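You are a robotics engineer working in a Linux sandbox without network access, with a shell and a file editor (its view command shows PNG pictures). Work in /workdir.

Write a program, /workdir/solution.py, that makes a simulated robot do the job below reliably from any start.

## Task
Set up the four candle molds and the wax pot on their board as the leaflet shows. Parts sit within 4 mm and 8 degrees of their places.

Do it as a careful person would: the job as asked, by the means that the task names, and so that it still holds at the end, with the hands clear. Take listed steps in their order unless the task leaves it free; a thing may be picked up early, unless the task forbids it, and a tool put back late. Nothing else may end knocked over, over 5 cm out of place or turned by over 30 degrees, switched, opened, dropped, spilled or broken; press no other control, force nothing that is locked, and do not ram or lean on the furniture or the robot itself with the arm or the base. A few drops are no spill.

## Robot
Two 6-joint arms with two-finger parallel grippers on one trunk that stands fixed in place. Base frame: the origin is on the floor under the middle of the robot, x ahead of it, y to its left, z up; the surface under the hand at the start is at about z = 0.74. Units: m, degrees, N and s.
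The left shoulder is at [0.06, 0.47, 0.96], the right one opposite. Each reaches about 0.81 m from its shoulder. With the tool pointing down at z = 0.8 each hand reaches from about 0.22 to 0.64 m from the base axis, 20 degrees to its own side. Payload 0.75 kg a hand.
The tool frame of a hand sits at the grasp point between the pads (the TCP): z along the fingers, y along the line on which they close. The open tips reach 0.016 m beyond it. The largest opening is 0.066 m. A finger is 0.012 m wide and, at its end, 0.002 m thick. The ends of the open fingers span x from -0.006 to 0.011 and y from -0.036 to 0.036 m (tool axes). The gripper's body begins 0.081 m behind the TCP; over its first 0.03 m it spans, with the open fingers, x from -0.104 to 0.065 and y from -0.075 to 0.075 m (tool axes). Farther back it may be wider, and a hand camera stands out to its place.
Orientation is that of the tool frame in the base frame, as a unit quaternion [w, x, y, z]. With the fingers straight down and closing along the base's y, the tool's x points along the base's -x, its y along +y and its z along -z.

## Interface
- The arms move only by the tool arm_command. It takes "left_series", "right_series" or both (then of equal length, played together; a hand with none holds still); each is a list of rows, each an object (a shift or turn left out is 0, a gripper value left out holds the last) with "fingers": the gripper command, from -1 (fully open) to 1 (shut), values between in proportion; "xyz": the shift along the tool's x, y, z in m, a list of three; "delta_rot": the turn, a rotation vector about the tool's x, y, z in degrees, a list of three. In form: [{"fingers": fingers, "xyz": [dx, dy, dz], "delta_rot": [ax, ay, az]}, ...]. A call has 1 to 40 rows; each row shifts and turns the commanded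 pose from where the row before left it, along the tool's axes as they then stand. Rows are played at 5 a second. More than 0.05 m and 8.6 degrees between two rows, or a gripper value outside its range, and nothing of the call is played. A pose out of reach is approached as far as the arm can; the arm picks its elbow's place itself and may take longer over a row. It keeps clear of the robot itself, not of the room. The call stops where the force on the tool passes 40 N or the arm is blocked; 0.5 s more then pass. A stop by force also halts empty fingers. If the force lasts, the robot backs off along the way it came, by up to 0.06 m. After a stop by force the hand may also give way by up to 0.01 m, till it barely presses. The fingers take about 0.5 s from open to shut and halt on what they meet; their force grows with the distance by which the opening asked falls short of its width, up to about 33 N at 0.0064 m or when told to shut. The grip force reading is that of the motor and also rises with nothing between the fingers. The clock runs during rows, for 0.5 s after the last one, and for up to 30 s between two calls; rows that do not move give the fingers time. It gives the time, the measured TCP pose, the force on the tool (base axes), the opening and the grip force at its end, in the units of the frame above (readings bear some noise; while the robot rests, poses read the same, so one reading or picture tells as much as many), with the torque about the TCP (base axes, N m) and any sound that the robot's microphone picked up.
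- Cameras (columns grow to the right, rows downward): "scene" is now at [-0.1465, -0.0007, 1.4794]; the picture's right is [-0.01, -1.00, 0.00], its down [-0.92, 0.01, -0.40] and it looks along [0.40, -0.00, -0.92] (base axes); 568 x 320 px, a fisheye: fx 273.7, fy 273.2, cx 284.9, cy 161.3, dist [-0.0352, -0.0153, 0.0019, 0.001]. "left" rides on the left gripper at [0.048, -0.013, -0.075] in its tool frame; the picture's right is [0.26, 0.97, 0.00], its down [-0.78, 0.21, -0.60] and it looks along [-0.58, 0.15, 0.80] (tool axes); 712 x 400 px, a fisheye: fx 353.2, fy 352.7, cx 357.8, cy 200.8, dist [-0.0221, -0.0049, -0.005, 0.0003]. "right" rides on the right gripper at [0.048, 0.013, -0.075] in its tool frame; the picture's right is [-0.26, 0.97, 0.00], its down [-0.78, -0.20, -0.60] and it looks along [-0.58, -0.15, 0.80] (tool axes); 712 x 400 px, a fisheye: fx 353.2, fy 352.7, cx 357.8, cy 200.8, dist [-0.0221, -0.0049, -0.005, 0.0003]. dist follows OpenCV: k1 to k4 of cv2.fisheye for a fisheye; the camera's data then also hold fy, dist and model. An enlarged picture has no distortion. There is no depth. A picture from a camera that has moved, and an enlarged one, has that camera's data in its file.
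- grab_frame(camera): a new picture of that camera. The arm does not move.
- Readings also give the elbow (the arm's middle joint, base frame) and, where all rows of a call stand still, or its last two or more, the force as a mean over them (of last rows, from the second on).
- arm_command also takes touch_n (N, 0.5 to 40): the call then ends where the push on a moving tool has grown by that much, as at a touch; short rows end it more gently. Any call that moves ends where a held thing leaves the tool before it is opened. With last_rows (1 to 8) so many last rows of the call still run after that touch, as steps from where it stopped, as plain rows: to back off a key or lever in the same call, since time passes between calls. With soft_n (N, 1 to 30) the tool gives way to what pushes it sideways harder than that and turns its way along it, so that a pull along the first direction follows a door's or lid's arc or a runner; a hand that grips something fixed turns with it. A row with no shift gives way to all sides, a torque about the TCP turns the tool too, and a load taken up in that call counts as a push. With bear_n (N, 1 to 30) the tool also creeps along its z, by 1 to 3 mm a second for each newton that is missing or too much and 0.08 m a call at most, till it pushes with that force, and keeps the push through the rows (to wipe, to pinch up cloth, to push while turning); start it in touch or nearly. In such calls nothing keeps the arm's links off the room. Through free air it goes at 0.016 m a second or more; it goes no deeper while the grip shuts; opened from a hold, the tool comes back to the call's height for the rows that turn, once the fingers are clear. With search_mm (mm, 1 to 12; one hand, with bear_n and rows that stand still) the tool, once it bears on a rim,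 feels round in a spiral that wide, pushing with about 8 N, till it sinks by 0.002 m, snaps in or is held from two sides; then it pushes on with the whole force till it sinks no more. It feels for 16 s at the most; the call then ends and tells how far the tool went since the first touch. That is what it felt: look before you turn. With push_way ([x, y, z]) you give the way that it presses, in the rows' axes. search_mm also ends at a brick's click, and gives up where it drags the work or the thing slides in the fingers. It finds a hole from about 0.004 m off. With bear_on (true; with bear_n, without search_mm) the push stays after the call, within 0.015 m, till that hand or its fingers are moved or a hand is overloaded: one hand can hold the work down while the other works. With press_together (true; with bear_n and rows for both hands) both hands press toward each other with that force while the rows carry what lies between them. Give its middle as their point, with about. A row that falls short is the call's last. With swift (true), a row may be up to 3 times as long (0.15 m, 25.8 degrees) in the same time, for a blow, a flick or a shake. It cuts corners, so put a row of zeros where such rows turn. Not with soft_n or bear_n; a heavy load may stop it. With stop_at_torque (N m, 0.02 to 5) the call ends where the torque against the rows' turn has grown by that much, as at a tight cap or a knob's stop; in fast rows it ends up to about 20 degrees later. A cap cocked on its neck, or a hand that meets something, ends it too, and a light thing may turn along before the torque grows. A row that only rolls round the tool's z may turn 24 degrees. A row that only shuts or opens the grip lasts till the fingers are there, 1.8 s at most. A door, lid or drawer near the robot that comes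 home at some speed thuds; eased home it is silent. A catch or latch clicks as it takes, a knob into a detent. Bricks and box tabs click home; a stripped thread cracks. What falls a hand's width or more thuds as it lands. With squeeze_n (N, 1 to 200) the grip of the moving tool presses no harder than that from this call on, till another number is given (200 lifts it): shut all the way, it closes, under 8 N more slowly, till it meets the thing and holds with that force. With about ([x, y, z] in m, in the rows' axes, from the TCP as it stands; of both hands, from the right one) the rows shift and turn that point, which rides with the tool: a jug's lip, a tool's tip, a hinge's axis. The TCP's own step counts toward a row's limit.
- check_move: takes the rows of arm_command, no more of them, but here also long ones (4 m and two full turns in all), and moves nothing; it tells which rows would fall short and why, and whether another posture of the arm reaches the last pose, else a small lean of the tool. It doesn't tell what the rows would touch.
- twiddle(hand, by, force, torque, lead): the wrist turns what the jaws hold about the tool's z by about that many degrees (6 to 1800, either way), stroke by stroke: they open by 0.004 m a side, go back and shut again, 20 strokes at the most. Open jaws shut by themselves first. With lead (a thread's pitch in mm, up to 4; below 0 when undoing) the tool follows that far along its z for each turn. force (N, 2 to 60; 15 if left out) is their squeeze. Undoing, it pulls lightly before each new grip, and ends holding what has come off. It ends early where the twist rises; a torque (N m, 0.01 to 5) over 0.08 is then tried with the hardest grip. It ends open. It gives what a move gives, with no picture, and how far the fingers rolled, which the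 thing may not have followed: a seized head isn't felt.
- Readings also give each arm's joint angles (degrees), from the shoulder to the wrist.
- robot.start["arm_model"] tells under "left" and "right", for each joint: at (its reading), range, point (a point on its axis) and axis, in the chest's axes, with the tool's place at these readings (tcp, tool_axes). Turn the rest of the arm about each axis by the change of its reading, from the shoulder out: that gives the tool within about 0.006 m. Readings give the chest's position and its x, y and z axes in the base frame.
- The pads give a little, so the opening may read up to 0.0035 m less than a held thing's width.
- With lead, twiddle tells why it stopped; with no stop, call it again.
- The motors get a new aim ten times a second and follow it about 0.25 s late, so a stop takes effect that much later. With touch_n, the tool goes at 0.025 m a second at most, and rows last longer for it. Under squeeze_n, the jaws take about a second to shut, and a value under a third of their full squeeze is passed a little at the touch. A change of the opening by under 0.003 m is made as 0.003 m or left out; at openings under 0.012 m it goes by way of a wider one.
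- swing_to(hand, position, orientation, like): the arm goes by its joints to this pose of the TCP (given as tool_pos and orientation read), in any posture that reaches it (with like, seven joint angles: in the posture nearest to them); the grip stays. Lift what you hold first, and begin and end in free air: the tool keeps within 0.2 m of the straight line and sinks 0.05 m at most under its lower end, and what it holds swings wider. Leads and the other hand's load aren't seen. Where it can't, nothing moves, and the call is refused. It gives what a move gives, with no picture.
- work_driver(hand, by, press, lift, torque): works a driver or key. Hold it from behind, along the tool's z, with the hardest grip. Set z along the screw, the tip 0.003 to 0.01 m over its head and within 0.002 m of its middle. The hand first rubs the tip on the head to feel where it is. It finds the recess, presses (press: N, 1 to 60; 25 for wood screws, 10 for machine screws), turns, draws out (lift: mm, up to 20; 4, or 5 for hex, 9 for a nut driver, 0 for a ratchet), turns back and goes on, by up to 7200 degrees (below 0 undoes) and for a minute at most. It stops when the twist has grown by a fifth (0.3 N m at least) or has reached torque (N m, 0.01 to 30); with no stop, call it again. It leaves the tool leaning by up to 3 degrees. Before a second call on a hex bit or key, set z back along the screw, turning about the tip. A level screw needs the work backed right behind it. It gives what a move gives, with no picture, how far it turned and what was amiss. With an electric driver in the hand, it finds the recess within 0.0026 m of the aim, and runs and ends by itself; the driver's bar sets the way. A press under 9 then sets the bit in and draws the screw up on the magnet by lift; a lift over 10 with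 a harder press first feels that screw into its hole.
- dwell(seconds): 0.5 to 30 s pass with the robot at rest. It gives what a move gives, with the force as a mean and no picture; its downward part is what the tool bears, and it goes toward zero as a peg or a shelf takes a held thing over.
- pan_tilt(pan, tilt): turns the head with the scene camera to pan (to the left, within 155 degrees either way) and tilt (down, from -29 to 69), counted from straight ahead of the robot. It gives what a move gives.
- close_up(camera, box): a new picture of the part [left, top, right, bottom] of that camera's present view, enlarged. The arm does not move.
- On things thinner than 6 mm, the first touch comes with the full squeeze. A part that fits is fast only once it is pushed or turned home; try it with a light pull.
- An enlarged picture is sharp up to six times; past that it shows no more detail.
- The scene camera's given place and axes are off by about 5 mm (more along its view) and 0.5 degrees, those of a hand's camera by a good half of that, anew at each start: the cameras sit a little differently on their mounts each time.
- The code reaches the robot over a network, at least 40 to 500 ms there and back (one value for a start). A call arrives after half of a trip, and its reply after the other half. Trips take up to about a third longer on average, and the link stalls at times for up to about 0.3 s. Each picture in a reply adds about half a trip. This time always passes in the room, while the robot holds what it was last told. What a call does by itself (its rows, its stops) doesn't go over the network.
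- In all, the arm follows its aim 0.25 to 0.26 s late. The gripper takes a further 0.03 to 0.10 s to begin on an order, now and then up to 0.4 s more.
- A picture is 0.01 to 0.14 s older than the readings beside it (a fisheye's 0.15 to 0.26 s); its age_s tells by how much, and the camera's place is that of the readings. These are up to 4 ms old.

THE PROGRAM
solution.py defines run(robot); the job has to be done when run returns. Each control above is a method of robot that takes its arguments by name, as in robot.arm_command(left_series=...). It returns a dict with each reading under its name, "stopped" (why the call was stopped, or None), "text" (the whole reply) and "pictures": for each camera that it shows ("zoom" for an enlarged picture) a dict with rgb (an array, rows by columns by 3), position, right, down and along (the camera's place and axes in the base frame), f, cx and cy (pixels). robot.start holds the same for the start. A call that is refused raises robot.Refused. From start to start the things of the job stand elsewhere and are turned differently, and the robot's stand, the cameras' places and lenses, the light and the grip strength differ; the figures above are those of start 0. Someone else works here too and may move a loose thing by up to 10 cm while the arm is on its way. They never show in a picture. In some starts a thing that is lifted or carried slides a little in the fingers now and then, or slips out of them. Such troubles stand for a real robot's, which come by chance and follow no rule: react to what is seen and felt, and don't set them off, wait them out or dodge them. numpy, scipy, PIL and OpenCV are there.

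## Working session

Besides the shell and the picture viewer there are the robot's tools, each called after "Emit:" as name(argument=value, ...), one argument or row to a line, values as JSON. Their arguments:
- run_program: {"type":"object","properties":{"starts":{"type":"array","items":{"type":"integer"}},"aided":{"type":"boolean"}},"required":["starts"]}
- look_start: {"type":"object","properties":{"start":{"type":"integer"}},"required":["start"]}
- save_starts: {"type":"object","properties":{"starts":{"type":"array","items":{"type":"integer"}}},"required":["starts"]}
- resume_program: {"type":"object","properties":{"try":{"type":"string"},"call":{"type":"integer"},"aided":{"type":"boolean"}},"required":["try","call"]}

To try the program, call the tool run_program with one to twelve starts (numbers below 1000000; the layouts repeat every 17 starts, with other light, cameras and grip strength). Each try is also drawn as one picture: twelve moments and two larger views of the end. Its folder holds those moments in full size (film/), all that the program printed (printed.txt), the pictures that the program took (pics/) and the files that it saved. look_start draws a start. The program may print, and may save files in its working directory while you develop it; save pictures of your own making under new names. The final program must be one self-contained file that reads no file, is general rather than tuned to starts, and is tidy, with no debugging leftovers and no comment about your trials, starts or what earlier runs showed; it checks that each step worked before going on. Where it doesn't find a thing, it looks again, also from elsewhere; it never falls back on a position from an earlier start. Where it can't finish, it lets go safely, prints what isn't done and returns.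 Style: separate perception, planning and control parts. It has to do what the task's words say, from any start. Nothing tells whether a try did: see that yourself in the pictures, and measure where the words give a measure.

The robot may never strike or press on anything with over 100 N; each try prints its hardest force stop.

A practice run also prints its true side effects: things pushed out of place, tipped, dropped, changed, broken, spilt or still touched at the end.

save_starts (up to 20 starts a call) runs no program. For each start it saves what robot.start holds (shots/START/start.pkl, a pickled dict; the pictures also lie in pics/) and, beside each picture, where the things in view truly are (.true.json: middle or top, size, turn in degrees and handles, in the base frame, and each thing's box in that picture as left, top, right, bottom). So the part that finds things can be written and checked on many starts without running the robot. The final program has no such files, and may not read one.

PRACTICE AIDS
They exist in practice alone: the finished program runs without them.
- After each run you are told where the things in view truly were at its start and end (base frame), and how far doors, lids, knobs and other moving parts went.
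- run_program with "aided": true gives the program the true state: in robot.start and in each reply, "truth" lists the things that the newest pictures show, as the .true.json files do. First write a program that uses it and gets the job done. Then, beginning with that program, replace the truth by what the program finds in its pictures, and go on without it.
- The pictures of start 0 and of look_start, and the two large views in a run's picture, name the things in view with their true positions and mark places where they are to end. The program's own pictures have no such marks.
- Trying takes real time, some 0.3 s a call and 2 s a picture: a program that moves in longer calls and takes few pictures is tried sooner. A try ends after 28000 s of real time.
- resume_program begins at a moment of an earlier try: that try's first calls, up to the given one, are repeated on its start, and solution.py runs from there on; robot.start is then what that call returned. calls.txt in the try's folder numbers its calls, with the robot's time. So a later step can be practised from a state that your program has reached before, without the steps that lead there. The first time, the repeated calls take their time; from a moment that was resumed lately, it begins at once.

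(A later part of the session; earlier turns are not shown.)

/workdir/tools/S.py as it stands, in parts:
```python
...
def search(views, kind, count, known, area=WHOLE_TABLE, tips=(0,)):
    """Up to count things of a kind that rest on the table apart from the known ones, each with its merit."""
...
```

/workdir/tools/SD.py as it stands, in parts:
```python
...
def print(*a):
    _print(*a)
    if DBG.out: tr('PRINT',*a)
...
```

Emit:
run_program(
  starts=[17,34,68],
  aided=true,
)

```text
start 17: the program ran to its end; ended at 1111 s after 457 calls; force stops 0; side effects: none; picture: runs/032_start17/film.png
truly, at the start (base frame, m): mold board middle [0.508, 0.045, 0.757], turned -84.0 degrees; floor seal middle [0.369, 0.117, 0.748], turned -171.0 degrees; side panel middle [0.502, 0.432, 0.794], turned 2.0 degrees; side panel middle [0.503, 0.39, 0.794], turned 2.0 degrees; side panel middle [0.504, 0.348, 0.794], turned 2.0 degrees; side panel middle [0.506, 0.306, 0.794], turned 2.0 degrees; clamp collar middle [0.291, 0.22, 0.752], turned -100.0 degrees; long bridge middle [0.449, 0.535, 0.749], turned -179.0 degrees; long wick pin middle [0.291, 0.44, 0.801], turned -110.0 degrees; votive mold middle [0.384, -0.288, 0.765], turned 55.0 degrees; short wick pin middle [0.364, -0.109, 0.78], turned -2.0 degrees; wick bar middle [0.318, -0.229, 0.749], turned -96.0 degrees; votive mold middle [0.528, -0.323, 0.765], turned -150.0 degrees; short wick pin middle [0.289, -0.152, 0.78], turned -134.0 degrees; wick bar middle [0.425, -0.409, 0.749], turned -49.0 degrees; votive mold middle [0.489, -0.219, 0.765], turned 165.0 degrees
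truly, at the end (base frame, m): mold board middle [0.508, 0.045, 0.757], turned -84.0 degrees; floor seal middle [0.494, 0.194, 0.776], turned -84.0 degrees; side panel middle [0.466, 0.191, 0.798], turned -84.0 degrees; side panel middle [0.491, 0.222, 0.798], turned 6.0 degrees; side panel middle [0.521, 0.197, 0.798], turned 96.0 degrees; side panel middle [0.497, 0.167, 0.798], turned 6.0 degrees; clamp collar middle [0.493, 0.195, 0.85], turned 6.0 degrees; long bridge middle [0.494, 0.195, 0.857], turned -84.0 degrees; long wick pin middle [0.494, 0.196, 0.831], turned -43.0 degrees; votive mold middle [0.384, -0.288, 0.765], turned 55.0 degrees; short wick pin middle [0.364, -0.109, 0.78], turned -2.0 degrees; wick bar middle [0.318, -0.229, 0.749], turned -96.0 degrees; votive mold middle [0.528, -0.323, 0.765], turned -150.0 degrees; short wick pin middle [0.289, -0.152, 0.78], turned -134.0 degrees; wick bar middle [0.425, -0.409, 0.749], turned -49.0 degrees; votive mold middle [0.489, -0.219, 0.765], turned 165.0 degrees
Setback: dropped.
Setback: the floor seal isn't where it was.
Placed a floor seal.
Setback: dropped.
Placed a wide panel.
Placed a wide panel.
Setback: dropped.
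Placed a narrow panel.
Placed a narrow panel.
Setback: dropped.
Placed a collar.
Setback: dropped.
Placed a bridge.
Setback: dropped.
Placed a long wick pin.
All parts are in place.
placed 8 calls 457 t 1110.6 cpu 288

start 34: the program ran to its end; ended at 1521 s after 525 calls; force stops 0; side effects: none; picture: runs/032_start34/film.png
truly, at the start (base frame, m): mold board middle [0.508, 0.045, 0.757], turned -84.0 degrees; floor seal middle [0.369, 0.117, 0.748], turned -171.0 degrees; side panel middle [0.502, 0.432, 0.794], turned 2.0 degrees; side panel middle [0.503, 0.39, 0.794], turned 2.0 degrees; side panel middle [0.504, 0.348, 0.794], turned 2.0 degrees; side panel middle [0.506, 0.306, 0.794], turned 2.0 degrees; clamp collar middle [0.291, 0.22, 0.752], turned -100.0 degrees; long bridge middle [0.449, 0.535, 0.749], turned -179.0 degrees; long wick pin middle [0.291, 0.44, 0.801], turned -110.0 degrees; votive mold middle [0.384, -0.288, 0.765], turned 55.0 degrees; short wick pin middle [0.364, -0.109, 0.78], turned -2.0 degrees; wick bar middle [0.318, -0.229, 0.749], turned -96.0 degrees; votive mold middle [0.528, -0.323, 0.765], turned -150.0 degrees; short wick pin middle [0.289, -0.152, 0.78], turned -134.0 degrees; wick bar middle [0.425, -0.409, 0.749], turned -49.0 degrees; votive mold middle [0.489, -0.219, 0.765], turned 165.0 degrees
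truly, at the end (base frame, m): mold board middle [0.509, 0.045, 0.757], turned -84.0 degrees; floor seal middle [0.494, 0.194, 0.776], turned -174.0 degrees; side panel middle [0.467, 0.192, 0.798], turned -84.0 degrees; side panel middle [0.492, 0.222, 0.798], turned 6.0 degrees; side panel middle [0.521, 0.197, 0.798], turned 96.0 degrees; side panel middle [0.497, 0.167, 0.798], turned 6.0 degrees; clamp collar middle [0.494, 0.194, 0.85], turned -174.0 degrees; long bridge middle [0.497, 0.184, 0.825], turned 93.0 degrees; long wick pin middle [0.494, 0.199, 0.839], turned -2.0 degrees; votive mold middle [0.384, -0.288, 0.765], turned 55.0 degrees; short wick pin middle [0.364, -0.109, 0.78], turned -2.0 degrees; wick bar middle [0.318, -0.229, 0.749], turned -96.0 degrees; votive mold middle [0.528, -0.323, 0.765], turned -150.0 degrees; short wick pin middle [0.289, -0.152, 0.78], turned -134.0 degrees; wick bar middle [0.425, -0.409, 0.749], turned -49.0 degrees; votive mold middle [0.489, -0.219, 0.765], turned 165.0 degrees
Setback: dropped.
Placed a floor seal.
Setback: dropped.
Placed a wide panel.
Placed a wide panel.
Setback: dropped.
Placed a narrow panel.
Placed a narrow panel.
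Setback: dropped.
Placed a collar.
Setback: dropped.
Setback: the bridge has slid far in the fingers.
Placed a bridge.
Setback: dropped.
Setback: the long wick pin doesn't sit in its place.
Setback: no long wick pin is to be seen that a hand can bring to its place.
Setback: no long wick pin is to be seen that a hand can bring to its place.
Setback: no long wick pin is to be seen that a hand can bring to its place.
Setback: no long wick pin is to be seen that a hand can bring to its place.
SKIP long wick pin
All parts are in place.
placed 7 calls 525 t 1520.9 cpu 383

start 68: the program ran to its end; ended at 1153 s after 370 calls; force stops 0; side effects: none; picture: runs/032_start68/film.png
truly, at the start (base frame, m): mold board middle [0.508, 0.045, 0.757], turned -84.0 degrees; floor seal middle [0.369, 0.117, 0.748], turned -171.0 degrees; side panel middle [0.502, 0.432, 0.794], turned 2.0 degrees; side panel middle [0.503, 0.39, 0.794], turned 2.0 degrees; side panel middle [0.504, 0.348, 0.794], turned 2.0 degrees; side panel middle [0.506, 0.306, 0.794], turned 2.0 degrees; clamp collar middle [0.291, 0.22, 0.752], turned -100.0 degrees; long bridge middle [0.449, 0.535, 0.749], turned -179.0 degrees; long wick pin middle [0.291, 0.44, 0.801], turned -110.0 degrees; votive mold middle [0.384, -0.289, 0.765], turned 55.0 degrees; short wick pin middle [0.364, -0.109, 0.78], turned -2.0 degrees; wick bar middle [0.318, -0.229, 0.749], turned -96.0 degrees; votive mold middle [0.528, -0.323, 0.765], turned -150.0 degrees; short wick pin middle [0.289, -0.152, 0.78], turned -134.0 degrees; wick bar middle [0.425, -0.409, 0.749], turned -49.0 degrees; votive mold middle [0.489, -0.219, 0.765], turned 165.0 degrees
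truly, at the end (base frame, m): mold board middle [0.508, 0.045, 0.757], turned -84.0 degrees; floor seal middle [0.369, 0.117, 0.748], turned -171.0 degrees; side panel middle [0.502, 0.432, 0.794], turned 2.0 degrees; side panel middle [0.503, 0.39, 0.794], turned 2.0 degrees; side panel middle [0.504, 0.348, 0.794], turned 2.0 degrees; side panel middle [0.506, 0.306, 0.794], turned 2.0 degrees; clamp collar middle [0.291, 0.22, 0.752], turned -100.0 degrees; long bridge middle [0.449, 0.535, 0.749], turned -179.0 degrees; long wick pin middle [0.291, 0.44, 0.801], turned -110.0 degrees; votive mold middle [0.516, -0.028, 0.773], turned 148.0 degrees; short wick pin middle [0.276, -0.082, 0.78], turned 35.0 degrees; wick bar middle [0.318, -0.229, 0.749], turned -96.0 degrees; votive mold middle [0.503, 0.106, 0.773], turned -71.0 degrees; short wick pin middle [0.515, -0.029, 0.792], turned 170.0 degrees; wick bar middle [0.425, -0.409, 0.749], turned -49.0 degrees; votive mold middle [0.509, 0.039, 0.773], turned -69.0 degrees
Setback: dropped.
Setback: dropped.
Placed a votive mold.
Placed a votive mold.
Placed a votive mold.
Setback: dropped.
Setback: dropped.
Setback: the short wick pin isn't where it was.
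Setback: the short wick pin has slid far in the fingers.
Setback: the short wick pin doesn't go in.
SKIP short wick pin
Giving up: too many setbacks.
Not in place: 2 x short wick pin, 2 x wick bar, 1 x wax pot
placed 3 calls 370 t 1152.8 cpu 166
```

```bash
cd /workdir/tools; python3 st.py 032 | tr ';' '\n' | grep -v "Setback: dropped" | cut -c1-170
```

```text
032_start17 45:floor seal DROP floor seal lift
 60:FALLEN floor seal 0.84 moved (-1.9 1.2 -35.0) lean 0 ERR (0.5 -0.2 0.5) yaw 0.5 tilt 0.3/0 14.5s
 63:floor seal Setback: the floor seal isn't where it was.
 74:FALLEN floor seal 0.76 moved (38.5 30.2 -34.8) lean 0 ERR (0.4 -0.8 0.7) yaw 0.5 tilt 0.1/0 12.4s
 104:wide panel DROP wide panel lift
 118:FALLEN wide panel 0.67 moved (-2.8 0.4 -33.5) lean 0 ERR (-1.7 -1.1 0.0) yaw 0.4 tilt 0.4/0 33.9s
 185:narrow panel DROP narrow panel lift
 200:FALLEN narrow panel 0.68 moved (-1.1 -0.5 -33.4) lean 0 ERR (-1.4 -2.2 0.1) yaw 0.6 tilt 0.4/0 28.6s
 218:narrow panel dh[-2.2  0.1  0.1][ 0.1  1.2 -0.2]
 228:narrow panel(100.0)#2
 272:narrow panel(100.0)#2
 295:collar DROP collar lift
 310:FALLEN collar 0.70 moved (-0.9 0.7 -34.1) lean 0 ERR (1.1 -2.4 0.0) yaw 0.7 tilt 0.2/0 17.5s
 341:bridge DROP bridge lift
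 356:FALLEN bridge 0.81 moved (-0.3 0.1 -33.2) lean 1 ERR (-0.7 -2.6 1.4) yaw 0.0 tilt 1.1/0 74.0s
 377:bridge dh[-1.   0.   0.4][-0.1  4.1 -0.1]
 386:bridge(13.0)#2
 390:bridge(13.0)#3
 397:bridge(13.0)#4
 408:long wick pin DROP long wick pin lift
 423:FALLEN long wick pin 0.76 moved (-0.7 -0.5 -34.5) lean 1 ERR (0.7 -3.9 -0.7) yaw 0.0 tilt 0.9/1 8.7s
    low: WA.collar=0.05@322 FI.floor se=0.06@63 WAb=0.18@377 WA.narrow p=0.52@273
032_start34 46:floor seal DROP floor seal hover
 61:FALLEN floor seal 0.76 moved (0.2 0.8 -20.5) lean 0 ERR (-0.4 -1.5 0.4) yaw 0.8 tilt 0.4/0 14.3s
 73:wide panel DROP wide panel hover
 88:FALLEN wide panel 0.80 moved (-2.2 9.2 1.0) lean 90 ERR (-0.4 -0.4 0.9) yaw -25.5 tilt 89.8/90 34.4s
 103:wide panel hand_over
 119:wide panel hand_over
 203:narrow panel DROP narrow panel hover
 218:FALLEN narrow panel 0.68 moved (1.1 -1.4 -115.6) lean 0 ERR (-0.5 -0.6 0.1) yaw -0.5 tilt 0.2/0 30.6s
 266:collar DROP collar hover
 281:FALLEN collar 0.76 moved (1.0 -0.6 -23.5) lean 0 ERR (-0.2 -1.6 -0.1) yaw -0.1 tilt 0.3/0 22.7s
 294:bridge DROP bridge hover
 309:FALLEN bridge 0.86 moved (6.6 1.3 -18.8) lean 44 ERR (0.6 -0.7 -0.5) yaw -0.1 tilt 43.5/44 76.7s
 321:bridge dh[ 0.   3.  -1.5][15.3 -0.  -0.2]
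 321:bridge Setback: the bridge has slid far in the fingers.
 326:bridge set_down
 354:bridge dh[1.7 0.1 1.2][ 0.1 -4.9  0. ]
 359:bridge(13.0)#2
 370:bridge(13.0)#3
 376:bridge(13.0)#4
 392:long wick pin DROP long wick pin hover
 407:FALLEN long wick pin 0.69 moved (1.4 10.0 -95.9) lean 6 ERR (0.1 -2.3 -0.5) yaw 0.0 tilt 6.5/7 11.5s
 426:long wick pin F14
 428:long wick pin dh[-7.5 -0.5  1.8][-0.3  3.9  0. ]
 431:long wick pin(92.0)#2
 433:long wick pin dh[-3.4 -0.8  0.5][-0.4  1.7  0. ]
 440:long wick pin(92.0)#3
 442:long wick pin dh[-4.2  0.8  0.3][0.4 2.2 0. ]
 451:long wick pin(92.0)#4
 468:long wick pin(92.0)#5
 477:long wick pin F14
 483:long wick pin(10.0)#2
 488:long wick pin(10.0)#3
 496:long wick pin(10.0)#4
 503:long wick pin(10.0)#5
 508:long wick pin Setback: the long wick pin doesn't sit in its place.
 519:FALLEN long wick pin 0.58 moved (-47.5 -28.1 -28.3) lean 89  11.8s
 519:long wick pin Setback: no long wick pin is to be seen that a hand can bring to its place.
 522:long wick pin Setback: no long wick pin is to be seen that a hand can bring to its place.
 523:long wick pin Setback: no long wick pin is to be seen that a hand can bring to its place.
 524:long wick pin Setback: no long wick pin is to be seen that a hand can bring to its place.
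 524:long wick pin SKIP long wick pin
    low: WA.wide pan=0.25@139 IS.long wic=0.37@508 WA.narrow p=0.51@241 WA.long wic=0.52@456 FIr=0.57@64
032_start68 46:votive mold DROP votive mold lift
 61:FALLEN votive mold 0.78 moved (-6.0 32.7 -14.9) lean 89 ERR (-1.7 1.1 -0.8) yaw 0.0 tilt 89.3/88 9.7s
 72:votive mold DROP votive mold hover
 88:FALLEN votive mold 0.81 moved (0.4 -0.7 -35.4) lean 0 ERR (-0.0 0.3 -0.3) yaw 0.0 tilt 0.5/0 12.7s
 121:votive mold set_down
 157:short wick pin DROP short wick pin lift
 172:FALLEN short wick pin 0.73 moved (19.9 14.8 -18.9) lean 100 ERR (0.4 0.1 0.4) yaw 0.0 tilt 99.7/99 9.0s
 181:short wick pin hand_over
 202:short wick pin DROP short wick pin hover
 219:FALLEN short wick pin 0.34 moved (-5.2 4.9 -58.1) lean 3 ERR (-3.9 -2.1 6.1) yaw 0.0 tilt 2.6/0 12.5s
 235:short wick pin Setback: the short wick pin isn't where it was.
 245:FALLEN short wick pin 0.72 moved (9.8 -9.2 -15.1) lean 1  12.6s
 265:short wick pin dh[-28.7  -0.1   9.2][-0.  23.9  0. ]
 265:short wick pin Setback: the short wick pin has slid far in the fingers.
 270:short wick pin set_down
 298:short wick pin dh[4.9 0.1 0.1][ 0.1 -3.9  0. ]
 307:short wick pin(46.0)#2
 309:short wick pin dh[ 2.4  0.  -0.1][ 0.  -1.9  0. ]
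 316:short wick pin(46.0)#3
 318:short wick pin dh[-2.1 -0.   0. ][-0.   1.6  0. ]
 329:short wick pin(46.0)#4
 331:short wick pin dh[ 3.5  0.2 -0.1][ 0.1 -2.7  0. ]
 338:short wick pin(46.0)#5
 342:short wick pin(46.0)#6
 351:short wick pin(46.0)#7
 353:short wick pin dh[4.6 0.1 0. ][ 0.1 -3.6  0. ]
 362:short wick pin(46.0)#8
 363:short wick pin Setback: the short wick pin doesn't go in.
 363:short wick pin SKIP short wick pin
 363:short wick pin Giving up: too many setbacks.
 365:short wick pin set_down
 370:short wick pin Not in place: 2 x short wick pin, 2 x wick bar, 1 x wax pot
    low: FI.short wi=0.10@235 WA.short wi=0.46@331
```

```bash
cd /workdir/tools; awk '$1>=200 && $1<=318' ../runs/032_start68/trace.txt | cut -c1-215
```

```text
 200  653.8     CHECK_LOAD l L0.96/71 dh(-0.5 -0.1 -0.1)(-0.1 0.0 0.0) @(166.2 -139.4 189.9)(-62.6 -25.3 -134.9) ERR (-0.1 1.8 0.7) yaw 0.0 tilt 63.2/63 0.4s 
 200  653.8   insert l lean30 c0.0 w4 q[  53   58   45  -20   52 -140]
 202  669.9     pass_gate (46.0)
 202  669.9       PRINT DROP short wick pin hover
 203  671.1       set_fingers 18.0 -> 17.6 g0.1 F[-4  3 -1]
 205  673.7       set_fingers 0.0 -> 0.0 g25.7 F[-3  3  0]
 205  673.7 PRINT Setback: dropped.
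 205  673.7 recover 
 211  692.4 set_fingers 66.0 -> 66.0 g0.0 F[ 1 -1  0]
 219  726.6 FALLEN short wick pin 0.34 moved (-5.2 4.9 -58.1) lean 3 ERR (-3.9 -2.1 6.1) yaw 0.0 tilt 2.6/0 12.5s
 222  752.1    short wick pin LOST
 222  752.1 SCAN 0.5s
 225  765.5    short wick pin LOST
 225  765.5 SCAN 0.5s
 228  778.6    short wick pin LOST
 228  778.6 SCAN 0.7s
 231  791.6    short wick pin (357.8 32.0 758.4)(51.6 102.0) 
 231  791.6 SCAN 0.5s
 231  791.6 fill short wick pin (74.0 0.0 12.0)
 231  791.6   take r lean22 c2.9 w4 q[  47   62   48   27   73 -104]
 232  799.3     set_fingers 18.0 -> 17.8 g0.0 F[ 1 -2  1]
 235  813.2     FIND_PART r | short  0.10/147 @(3.2 -147.0 18.4)(107.2 106.6 -134.0)  0.7s RAISED
 235  813.2 PRINT Setback: the short wick pin isn't where it was.
 235  813.2 recover 
 239  828.5 set_fingers 66.0 -> 66.0 g0.1 F[ 2 -1  1]
 245  848.0 FALLEN short wick pin 0.72 moved (9.8 -9.2 -15.1) lean 1  12.6s
 245  848.0 fill short wick pin (74.0 0.0 12.0)
 245  848.0   take r lean15 c0.4 w4 q[ 55  34  87 -13  62 107]
 248  882.3     FIND_PART r | short  0.92/226 @(139.1 -158.8 0.9)(-0.3 0.2 39.4) ERR (0.8 0.7 0.4) yaw 0.0 tilt 0.3/0 0.4s 
 250  886.7     settle n2 off(0.9 -0.8 1.0) 0.2 F[-2 -4  0]
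 252  890.6     settle n1 off(-0.4 -0.1 0.4) 0.2 F[0 0 0]
 253  891.9     set_fingers 0.0 -> 2.4 g32.7 F[ 0 -1  0]
 255  894.7     CHECK_LOAD r L0.93/192 dh(-0.3 0.1 0.2)(0.1 0.2 -0.0) @(139.6 -159.0 37.3)(-0.1 0.0 39.4) ERR (0.4 0.5 0.8) yaw 0.0 tilt 0.1/0 0.4s 
 255  894.7   insert r lean15 c0.0 w4 q[43 56 43  2 65  7]
 257  906.4     pass_gate (46.0)
 258  906.4       WATCH r L0.94/193 dh(-0.2 -0.2 0.0)(-0.2 0.2 0.0) @(70.4 3.4 92.4)(1.0 -1.6 119.8) ERR (-0.3 1.8 -0.1) yaw 0.0 tilt 1.9/2 b0.95/135(-0.5 0.4 -0.7) | votive 0.99/71 @(74.4 0.7 7.6)(-0.5 0.5 -57.7) E
 264  923.6       settle n6 off(0.6 -1.1 -2.4) 0.3 F[ 9 10  3]
 265  923.6       WATCH r L0.99/140 dh(-28.7 -0.1 9.2)(-0.0 23.9 0.0) @(89.4 -23.2 67.8)(-12.7 21.0 119.8) ERR (-0.1 1.2 -0.1) yaw 0.0 tilt 24.0/24 0.7s RAISED
 265  923.6 PRINT Setback: the short wick pin has slid far in the fingers.
 265  923.6 recover 
 268  930.4   CHECK_LOAD r L1.00/131 dh(-0.0 0.1 0.0)(0.1 0.1 -0.0) @(87.1 -21.7 168.2)(-10.1 17.9 120.3) ERR (-0.6 2.9 0.3) yaw 0.0 tilt 20.3/20 0.4s 
 268  930.4 fill short wick pin (74.0 0.0 12.0)
 270  939.7   CHECK_LOAD r L1.00/132 dh(-0.2 0.0 0.0)(0.0 0.1 -0.0) @(81.3 -193.4 12.5)(-0.2 0.3 54.3) ERR (1.1 1.2 2.0) yaw 0.0 tilt 0.4/0 0.4s 
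 270  939.7   set_down r lean39 c0.0 w4 q[ 71  43  80 -36  71 118]
 272  944.3     lower n2 to 0.0 off(0.4 -0.4 2.1) @(81.4 -191.4 2.3)(-0.3 -0.1 54.3) F[-2 -2  4] 
 273  945.6     set_fingers 18.0 -> 17.6 g0.1 F[0 1 1]
 274  948.0 fill short wick pin (74.0 0.0 12.0)
 274  948.0   take r lean15 c0.4 w4 q[ 62  39  78 -11  67 112]
 276  951.6     FIND_PART r | short  0.94/223 @(81.8 -191.9 2.0)(-0.3 0.2 -140.7) ERR (1.3 0.7 1.5) yaw 0.0 tilt 0.4/0 0.4s 
 278  956.0     settle n2 off(0.4 -1.0 -0.1) 0.3 F[0 0 0]
 280  959.7     settle n1 off(-0.3 0.1 -1.7) 0.2 F[2 4 0]
 281  961.0     set_fingers 0.0 -> 2.8 g32.9 F[0 1 0]
 283  963.8     CHECK_LOAD r L0.93/191 dh(0.2 -0.1 0.1)(-0.1 -0.1 -0.0) @(84.0 -192.9 34.9)(-0.6 0.5 -140.7) ERR (0.4 1.3 1.4) yaw 0.0 tilt 0.8/0 0.3s 
 283  963.8   insert r lean15 c0.0 w4 q[ 42  56  43   6  65 -11]
 285  976.7     pass_gate (46.0)
 286  976.7       WATCH r L0.86/191 dh(-0.1 -0.1 -0.0)(-0.1 -0.0 -0.0) @(74.4 -1.3 69.9)(-0.2 0.4 -44.8) ERR (0.1 1.8 -0.6) yaw 0.0 tilt 0.4/0 b0.84/197(-0.2 -0.1 0.0) | votive 0.86/132 @(74.4 0.5 7.6)(-0.4 0.2 -57.
 287  981.7       settle n1 off(-0.5 -0.6 -2.4) 0.1 F[-5 -3 -2]
 288  981.7       WATCH r L0.86/190 dh(-0.1 0.0 0.1)(0.1 0.2 0.0) @(74.6 0.0 58.6)(-0.0 -0.1 -45.0) ERR (-0.6 1.8 0.1) yaw 0.0 tilt 0.1/1 b0.83/191(0.1 0.1 0.1) | votive 0.61/181 @(74.8 0.1 7.7)(0.1 -0.4 -57.7) ERR 
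 293  995.6       settle n5 off(0.2 -0.2 -1.0) 0.1 F[6 7 0]
 296 1003.8       lower n3 to 0.0 off(6.7 7.8 36.9) @(67.8 7.2 48.9)(1.6 -2.1 -45.0) F[ 6  6 10] 
 298 1006.2       WATCH r L0.89/197 dh(4.9 0.1 0.1)(0.1 -3.9 0.0) @(79.3 -3.6 62.6)(-2.8 2.7 -45.0) ERR (0.2 1.3 -0.0) yaw 0.0 tilt 3.9/4 b0.82/182(-0.0 -0.2 -0.0) | votive 0.54/177 @(75.6 -0.7 7.6)(1.3 -1.6 -57.7) 
 299 1009.6       settle n1 off(-1.4 0.3 -1.6) 0.1 F[ 1  1 -1]
 300 1009.6       WATCH r L0.85/197 dh(-0.0 -0.0 0.0)(0.0 0.0 0.0) @(76.4 -3.3 59.3)(-0.0 0.0 -44.9) ERR (-0.6 0.8 -0.2) yaw 0.0 tilt 0.0/0 b0.96/188(-0.2 0.1 0.0) | votive 0.53/182 @(75.7 -0.8 7.6)(1.3 -1.8 -57.7) 
 305 1020.2       settle n5 off(0.2 -0.1 -2.1) 0.2 F[7 6 1]
 307 1024.1       lower n2 to 0.0 off(2.9 3.5 37.1) @(73.6 0.9 49.1)(0.7 -0.7 -45.1) F[-2 -2  5] 
 309 1026.0       WATCH r L0.89/198 dh(2.4 0.0 -0.1)(0.0 -1.9 0.0) @(78.1 -4.5 59.5)(-1.3 1.5 -45.0) ERR (0.3 1.7 -1.0) yaw 0.0 tilt 2.0/3 b0.94/189(0.1 0.2 -0.1) | votive 0.57/148 @(77.1 -2.2 7.4)(3.2 -3.7 -57.8) E
 311 1030.6       settle n2 off(-1.0 0.4 -0.9) 0.1 F[4 4 0]
 312 1030.6       WATCH r L0.90/198 dh(-0.1 -0.0 0.0)(-0.1 0.1 -0.0) @(80.1 -5.3 60.2)(0.1 0.1 -45.0) ERR (-0.7 1.3 -0.3) yaw 0.0 tilt 0.1/0 b0.95/195(0.1 -0.3 -0.1) | votive 0.59/175 @(76.8 -1.9 7.5)(2.8 -3.3 -57.7
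 314 1035.1       settle n2 off(0.7 -0.2 -0.3) 0.1 F[ 0  1 -2]
 316 1039.0       lower n2 to 0.0 off(1.7 3.7 37.6) @(76.7 -1.7 49.6)(0.8 -0.9 -44.9) F[2 1 4] 
 318 1041.1       WATCH r L0.85/196 dh(-2.1 -0.0 0.0)(-0.0 1.6 0.0) @(80.4 -2.2 62.4)(1.2 -1.1 -45.3) ERR (0.3 1.5 -1.2) yaw 0.0 tilt 1.6/1 b0.93/200(-0.5 0.7 0.1) | votive 0.60/129 @(77.0 -2.0 7.5)(3.1 -3.6 -57.8) 
```

```bash
cd /workdir/tools; awk '$1>=326 && $1<=445' ../runs/032_start34/trace.txt | cut -c1-250 | grep -v settle
```

```text
 326 1028.6   CHECK_LOAD l L0.95/222 dh(0.0 -0.0 -0.0)(0.0 -0.0 -0.0) @(-113.2 -169.7 13.5)(0.2 0.2 144.3) ERR (2.2 0.2 1.5) yaw 0.3 tilt 0.3/1 0.3s 
 326 1028.6   set_down l lean13 c0.0 w20 q[ 50  41  88   3  64 -69]
 328 1033.6     lower n2 to 0.0 off(1.0 -0.9 1.5) @(-110.6 -168.0 1.4)(-0.3 -0.2 144.8) F[ 1 -2  6] 
 329 1034.7     set_fingers 33.5 -> 33.6 g0.1 F[-1  1  0]
 330 1037.3 fill bridge (-150.0 0.0 108.0)
 330 1037.3   take l lean0 c0.0 w16 q[ 52  34 100  -2  47 -64]
 331 1039.1     set_fingers 30.0 -> 29.8 g0.0 F[ 0  0 -2]
 333 1041.2     FIND_PART l | bridge 0.86/267 @(-110.8 -168.5 0.1)(0.0 0.0 144.7) ERR (2.4 -0.4 0.1) yaw 0.7 tilt 0.0/0 0.5s 
 340 1054.6     set_fingers 0.0 -> 14.9 g25.8 F[0 0 0]
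 342 1057.7     CHECK_LOAD l L0.91/196 dh(0.2 -0.0 0.7)(0.1 0.6 0.0) @(-111.3 -168.6 34.9)(-0.4 0.7 144.8) ERR (3.8 -0.6 0.9) yaw -0.2 tilt 0.8/0 0.3s 
 342 1057.7   insert l lean0 c0.0 w16 q[ 33  37  71  -3  73 133]
 345 1081.6     pass_gate (13.0)
 346 1081.6       WATCH l L0.82/196 dh(-0.4 0.0 -0.2)(0.1 -0.0 -0.1) @(-151.8 -1.4 135.0)(0.4 0.0 0.1) ERR (0.1 -1.2 0.0) yaw 0.1 tilt 0.4/0 b0.68/59(0.0 0.0 0.0) | collar 0.78/278 @(-150.2 0.5 98.3)(0.1 0.4 89.9) ERR (0.5 -1.2 -0.1) yaw -0.1 tilt 0.
 348 1085.7       WATCH l L0.81/196 dh(-0.0 0.0 -0.1)(-0.0 0.0 0.0) @(-150.8 1.7 123.8)(0.1 0.0 0.1) ERR (-0.3 -1.1 -0.2) yaw 0.1 tilt 0.1/0 b1.00/70(-0.0 -0.3 0.1) | collar 0.81/239 @(-150.2 0.8 98.3)(-0.0 0.5 90.0) ERR (0.4 -0.8 -0.1) yaw -0.0 tilt
 352 1095.7       lower n2 to 0.0 off(1.7 -0.5 6.7) @(-149.6 2.6 114.7)(-0.5 -0.6 0.3) F[-2  1  8] 
 354 1097.5       WATCH l L0.87/190 dh(1.7 0.1 1.2)(0.1 -4.9 0.0) @(-149.4 0.4 125.3)(-4.4 -0.0 -0.0) ERR (0.5 -1.3 1.3) yaw -0.0 tilt 4.4/5 b1.00/71(-0.0 0.2 -0.0) | collar 0.79/251 @(-150.0 0.8 98.3)(0.0 0.6 90.0) ERR (-0.3 -0.7 -0.1) yaw -0.0 tilt
 359 1109.1       lower n2 to 0.0 off(4.2 -1.4 10.6) @(-148.1 5.1 118.6)(-0.8 -1.2 0.2) F[-3  1  8] 
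 361 1110.8       WATCH l L0.89/193 dh(-0.2 0.0 0.1)(0.1 0.7 -0.0) @(-151.8 -0.2 124.0)(0.9 0.2 0.1) ERR (0.1 -1.1 1.0) yaw 0.1 tilt 0.9/1 b1.00/99(-0.3 -0.3 -0.1) | collar 0.80/271 @(-150.0 0.6 98.3)(-0.0 0.6 89.5) ERR (-0.3 -1.0 -0.1) yaw 0.5 tilt 
 363 1114.5       WATCH l L0.88/192 dh(0.0 -0.0 0.0)(-0.0 -0.0 -0.0) @(-147.9 0.7 122.8)(0.1 -0.0 0.0) ERR (0.7 -0.8 0.8) yaw 0.0 tilt 0.1/1 b1.00/74(0.3 0.2 0.2) | collar 0.81/237 @(-149.9 0.4 98.3)(-0.1 0.6 89.5) ERR (-0.2 -1.1 -0.1) yaw 0.5 tilt 0
 370 1129.2       lower n2 to 0.0 off(3.9 -0.7 10.4) @(-147.8 5.4 118.4)(-0.3 -1.0 0.3) F[ 0  0 10] 
 372 1131.0       WATCH l L0.88/193 dh(-0.1 -0.0 0.0)(-0.0 0.4 0.0) @(-148.9 3.0 125.7)(0.5 -0.1 -0.1) ERR (0.6 -0.7 0.7) yaw 0.9 tilt 0.5/1 b1.00/86(0.0 0.1 -0.1) | collar 0.81/250 @(-149.5 0.0 98.3)(0.0 0.3 89.8) ERR (0.2 -1.6 -0.1) yaw 0.8 tilt 0.
 374 1134.4       WATCH l L0.89/193 dh(-0.0 0.0 -0.0)(0.0 0.0 -0.0) @(-151.0 -0.9 123.6)(0.2 0.0 0.2) ERR (-0.1 -0.7 0.6) yaw 0.2 tilt 0.2/1 b1.00/77(0.0 -0.2 -0.0) | collar 0.81/263 @(-149.5 0.1 98.3)(-0.0 0.5 90.0) ERR (0.1 -1.5 -0.1) yaw 1.0 tilt 
 376 1140.2       lower n2 to 0.0 off(1.9 -0.5 4.2) @(-149.9 1.1 112.2)(-0.6 -0.5 0.4) F[-1  0  6] 
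 377 1141.6     set_fingers 30.0 -> 30.0 g0.0 F[ 3 -2  2]
 379 1144.1   IS_SEATED l b1.00/101(-0.1 0.1 -0.3) | bridge 0.92/242 @(-150.9 1.0 111.9)(-4.0 0.9 0.1) ERR (0.1 -0.7 1.9) yaw 0.1 tilt 4.1/3 0.9s False
 381 1151.6   IS_SEATED l b1.00/276(0.8 -0.1 0.2) | bridge 1.00/205 @(-151.7 0.4 110.9)(-3.1 0.2 0.1) ERR (-0.6 -1.4 0.9) yaw 0.1 tilt 3.1/3 0.8s True
 381 1151.6   PRINT Placed a bridge.
 381 1151.6 fill long wick pin (-150.0 0.0 34.0)
 381 1151.6   take l lean5 c0.1 w14 q[  8  -5 136  -2  54   6]
 382 1154.5     set_fingers 28.0 -> 26.9 g0.2 F[-2  2 -1]
 384 1158.9     FIND_PART l p1.00/125(-0.5 -0.1 3.6) | long w 0.94/90 @(-413.9 -177.9 4.8)(-0.4 -0.9 -101.1) ERR (1.2 -4.3 0.3) yaw 0.0 tilt 1.0/1 0.9s 
 388 1167.8     set_fingers 0.0 -> 12.7 g25.8 F[-1  0  1]
 390 1170.7     CHECK_LOAD l L0.97/88 dh(0.1 -1.0 -0.1)(-0.5 -0.1 0.0) @(-413.7 -179.2 39.2)(-0.1 -0.8 -100.3) ERR (1.8 -4.4 -0.3) yaw 0.0 tilt 0.8/1 0.3s 
 390 1170.7   insert l lean5 c0.0 w14 q[ 31  34  71   2  73 114]
 392 1183.3     pass_gate (92.0)
 392 1183.3       PRINT DROP long wick pin hover
 393 1184.6       set_fingers 28.0 -> 27.6 g0.1 F[-2  2 -3]
 395 1187.3       set_fingers 0.0 -> 0.0 g20.3 F[ 0  0 -1]
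 395 1187.3 PRINT Setback: dropped.
 395 1187.3 recover 
 400 1199.6 set_fingers 66.0 -> 66.0 g0.0 F[3 2 2]
 407 1227.2 FALLEN long wick pin 0.69 moved (1.4 10.0 -95.9) lean 6 ERR (0.1 -2.3 -0.5) yaw 0.0 tilt 6.5/7 11.5s
 407 1227.2 fill long wick pin (-150.0 0.0 34.0)
 407 1227.2   take l lean1 c0.0 w14 q[ 34  37  65  -3  80 -62]
 408 1241.1     set_fingers 28.0 -> 27.8 g0.0 F[-2  1 -1]
 411 1252.2     FIND_PART l | long w 0.92/90 @(-161.5 2.1 44.5)(6.3 -1.6 -16.2) ERR (0.3 -1.8 -0.4) yaw 0.0 tilt 6.5/7 0.3s 
 414 1258.7     set_fingers 0.0 -> 12.5 g25.9 F[-5  2  0]
 416 1261.6     CHECK_LOAD l L0.96/89 dh(-0.5 0.9 0.3)(0.4 0.4 -0.0) @(-162.9 2.4 80.4)(6.6 -1.7 -16.4) ERR (-0.8 -1.6 -0.5) yaw 0.0 tilt 6.9/7 0.3s 
 416 1261.6   insert l lean5 c0.0 w14 q[ 32  34  71   2  72 -50]
 417 1267.5     pass_gate (92.0)
 418 1267.5       WATCH l L0.94/109 dh(0.5 -1.3 -0.1)(-0.6 -0.2 0.0) @(-148.3 0.5 141.7)(-0.6 0.3 -0.1) ERR (-0.2 -0.8 -0.8) yaw 0.0 tilt 0.6/1 b1.00/221(-0.0 -0.1 0.0) | bridge 0.75/198 @(-151.9 0.7 110.9)(-3.1 0.1 0.6) ERR (10.3 -1.3 0.9) yaw 0.6 t
 420 1270.9       WATCH l L0.92/108 dh(0.0 0.1 -0.0)(0.0 -0.0 -0.0) @(-152.2 2.1 128.9)(-0.1 0.1 -0.1) ERR (0.2 -0.8 -1.6) yaw 0.0 tilt 0.2/0 b1.00/221(-0.5 -0.4 0.1) | bridge 0.79/205 @(-151.9 0.9 110.9)(-3.1 0.0 0.5) ERR (10.3 -1.1 0.9) yaw 0.5 til
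 426 1283.6       lower n2 to 13.0 off(4.7 -7.3 92.0) @(-145.1 4.8 126.0)(-1.6 -1.7 -0.1) F[ 4 -4 14] 
 428 1285.3       WATCH l L0.92/118 dh(-7.5 -0.5 1.8)(-0.3 3.9 0.0) @(-159.6 -1.0 130.1)(3.9 0.5 0.1) ERR (0.1 -0.8 -0.5) yaw 0.0 tilt 4.0/4 b1.00/227(0.2 0.3 -0.1) | bridge 0.74/182 @(-151.9 0.1 111.0)(-3.1 -0.1 -0.1) ERR (13.4 -1.3 2.0) yaw -0.1 ti
 430 1288.9       WATCH l L0.91/117 dh(-0.4 -0.0 -0.1)(-0.0 0.2 0.0) @(-152.8 -0.6 128.5)(0.2 -0.1 0.2) ERR (0.3 -0.7 -1.0) yaw 0.0 tilt 0.2/1 b1.00/204(0.4 -0.2 -0.0) | bridge 0.54/178 @(-151.9 -0.2 111.0)(-3.1 -0.1 -0.1) ERR (12.4 -1.4 2.0) yaw -0.
 431 1292.5       lower n1 to 13.0 off(2.2 -4.8 93.6) @(-147.8 1.6 127.6)(-0.8 -0.9 0.0) F[ 4 -4  9] 
 433 1294.3       WATCH l L0.93/122 dh(-3.4 -0.8 0.5)(-0.4 1.7 0.0) @(-157.4 -0.4 131.4)(1.8 0.4 0.1) ERR (0.1 -1.2 -1.2) yaw 0.0 tilt 1.8/3 b1.00/204(-0.2 0.1 0.0) | bridge 0.71/171 @(-151.9 -0.3 111.0)(-3.0 -0.2 -0.2) ERR (13.4 -1.6 2.0) yaw -0.2 t
 435 1297.7       WATCH l L0.93/122 dh(0.0 0.1 -0.0)(0.0 -0.0 0.0) @(-151.1 0.8 130.3)(-0.1 -0.0 0.1) ERR (0.5 -1.1 -0.2) yaw 0.0 tilt 0.1/1 b1.00/203(-0.1 -0.5 0.1) | bridge 0.67/167 @(-151.9 -0.2 111.1)(-3.0 -0.1 -0.1) ERR (13.4 -1.6 2.0) yaw -0.1 
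 440 1308.2       lower n1 to 13.0 off(0.9 -3.9 94.1) @(-147.8 1.3 128.1)(-0.6 -0.3 0.0) F[ 4 -2  6] 
 442 1309.9       WATCH l L0.93/128 dh(-4.2 0.8 0.3)(0.4 2.2 0.0) @(-155.6 0.7 131.9)(2.1 -0.3 0.2) ERR (0.2 -0.6 -0.7) yaw 0.0 tilt 2.2/3 b1.00/208(-0.2 0.3 -0.1) | bridge 0.67/164 @(-151.9 -0.2 111.1)(-3.0 -0.3 -0.7) ERR (14.4 -1.7 2.1) yaw 0.3 til
```

```bash
cd /workdir/tools; export OMP_NUM_THREADS=1 OPENBLAS_NUM_THREADS=1; python3 - <<'E'
import cv2,numpy as np
d='/workdir/runs/032_start68/ov/'
a=cv2.imread(d+'0219_fallen.jpg');b=cv2.imread(d+'0231_scan.jpg');c=cv2.imread(d+'0235_find_part.jpg')
print(a.shape,b.shape)
a=cv2.resize(a,(1500,500));r=np.hstack([cv2.resize(b,(750,750)),cv2.resize(c,(750,750))])
cv2.imwrite('/workdir/view/a.png',np.vstack([a,r]))
E
cat > t62.py <<'E'
import glob,re,numpy as np,collections
S=collections.defaultdict(list)
for d in sorted(glob.glob('/workdir/runs/02[1-9]*')+glob.glob('/workdir/runs/03*')):
    try: L=open(d+'/trace.txt').read().split('\n')
    except: continue
    for l in L:
        m=re.search(r'fill (.*) \((.*)\)',l)
        if m: kind=m[1];seat=np.array(m[2].split(),float)
        m=re.search(r'IS_SEATED.*\| .*? (\d\.\d\d)/\d+ @\((.*?)\)\((.*?)\)(.*)',l)
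        if m and float(m[1])>0.3:
            p=np.array(m[2].split(),float)-seat;a=np.array(m[3].split(),float);t=re.search(r'tilt [\d.]+/(\d+)',m[4])
            S[kind].append((float(m[1]),np.hypot(*p[:2]),p[2],np.hypot(*a[:2]),int(t[1]) if t else -1))
for k,v in S.items():
    v=np.array(v);print('%-15s n%d sup min %.2f | xy 90%% %.1f max %.1f | dz %.1f..%.1f (5-95 %.1f..%.1f) | lean'%(k,len(v),v[:,0].min(),np.percentile(v[:,1],90),v[:,1].max(),v[:,2].min(),v[:,2].max(),*np.percentile(v[:,2],[5,95])),[(round(float(x[3]),1),int(x[4])) for x in v[np.argsort(-v[:,3])[:7]]])
E
python3 t62.py
```

```text
(712, 2136, 3) (712, 712, 3)
floor seal      n16 sup min 0.66 | xy 90% 0.5 max 0.6 | dz -0.1..0.3 (5-95 -0.0..0.2) | lean [(0.6, 0), (0.4, 0), (0.4, 0), (0.4, 0), (0.4, 0), (0.3, 0), (0.3, 0)]
wide panel      n33 sup min 0.57 | xy 90% 0.4 max 0.5 | dz -0.1..0.0 (5-95 0.0..0.0) | lean [(1.6, 2), (1.6, 2), (1.4, 2), (1.2, 2), (1.1, 2), (1.0, 1), (0.9, 0)]
narrow panel    n31 sup min 0.71 | xy 90% 0.3 max 0.4 | dz -0.1..0.1 (5-95 0.0..0.1) | lean [(1.6, 2), (1.5, 2), (1.2, 2), (0.8, 0), (0.7, 0), (0.6, 0), (0.5, 0)]
collar          n15 sup min 0.76 | xy 90% 1.3 max 1.5 | dz -0.1..0.4 (5-95 -0.0..0.3) | lean [(0.8, 0), (0.6, 0), (0.6, 0), (0.6, 0), (0.5, 0), (0.4, 0), (0.2, 0)]
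bridge          n19 sup min 0.58 | xy 90% 2.2 max 2.4 | dz 0.1..5.1 (5-95 0.2..4.0) | lean [(4.1, 3), (3.6, 3), (3.3, 3), (3.1, 3), (2.9, 3), (1.5, 3), (1.2, 0)]
long wick pin   n16 sup min 0.37 | xy 90% 0.7 max 1.1 | dz 0.0..7.6 (5-95 0.0..2.0) | lean [(4.3, 19), (4.2, 19), (1.4, 1), (1.3, 1), (1.1, 1), (0.8, 1), (0.8, 1)]
votive mold     n39 sup min 0.78 | xy 90% 1.0 max 1.3 | dz -0.1..0.9 (5-95 -0.1..0.4) | lean [(1.1, 0), (0.9, 0), (0.7, 0), (0.7, 0), (0.7, 0), (0.7, 0), (0.6, 0)]
short wick pin  n36 sup min 0.77 | xy 90% 1.0 max 1.2 | dz -1.9..0.2 (5-95 -0.3..0.1) | lean [(1.7, -1), (1.6, 0), (1.6, 0), (1.3, 0), (1.2, 0), (1.2, 0), (1.2, 0)]
wick bar        n34 sup min 0.71 | xy 90% 2.5 max 2.9 | dz -0.1..0.5 (5-95 0.0..0.3) | lean [(1.2, -1), (1.2, -1), (1.1, 0), (0.9, -1), (0.9, 0), (0.9, 0), (0.8, 0)]
wax pot         n10 sup min 0.80 | xy 90% 0.9 max 1.1 | dz -0.5..0.3 (5-95 -0.4..0.3) | lean [(0.7, -1), (0.7, -1), (0.6, -1), (0.6, -1), (0.5, -1), (0.5, -1), (0.4, -1)]
```

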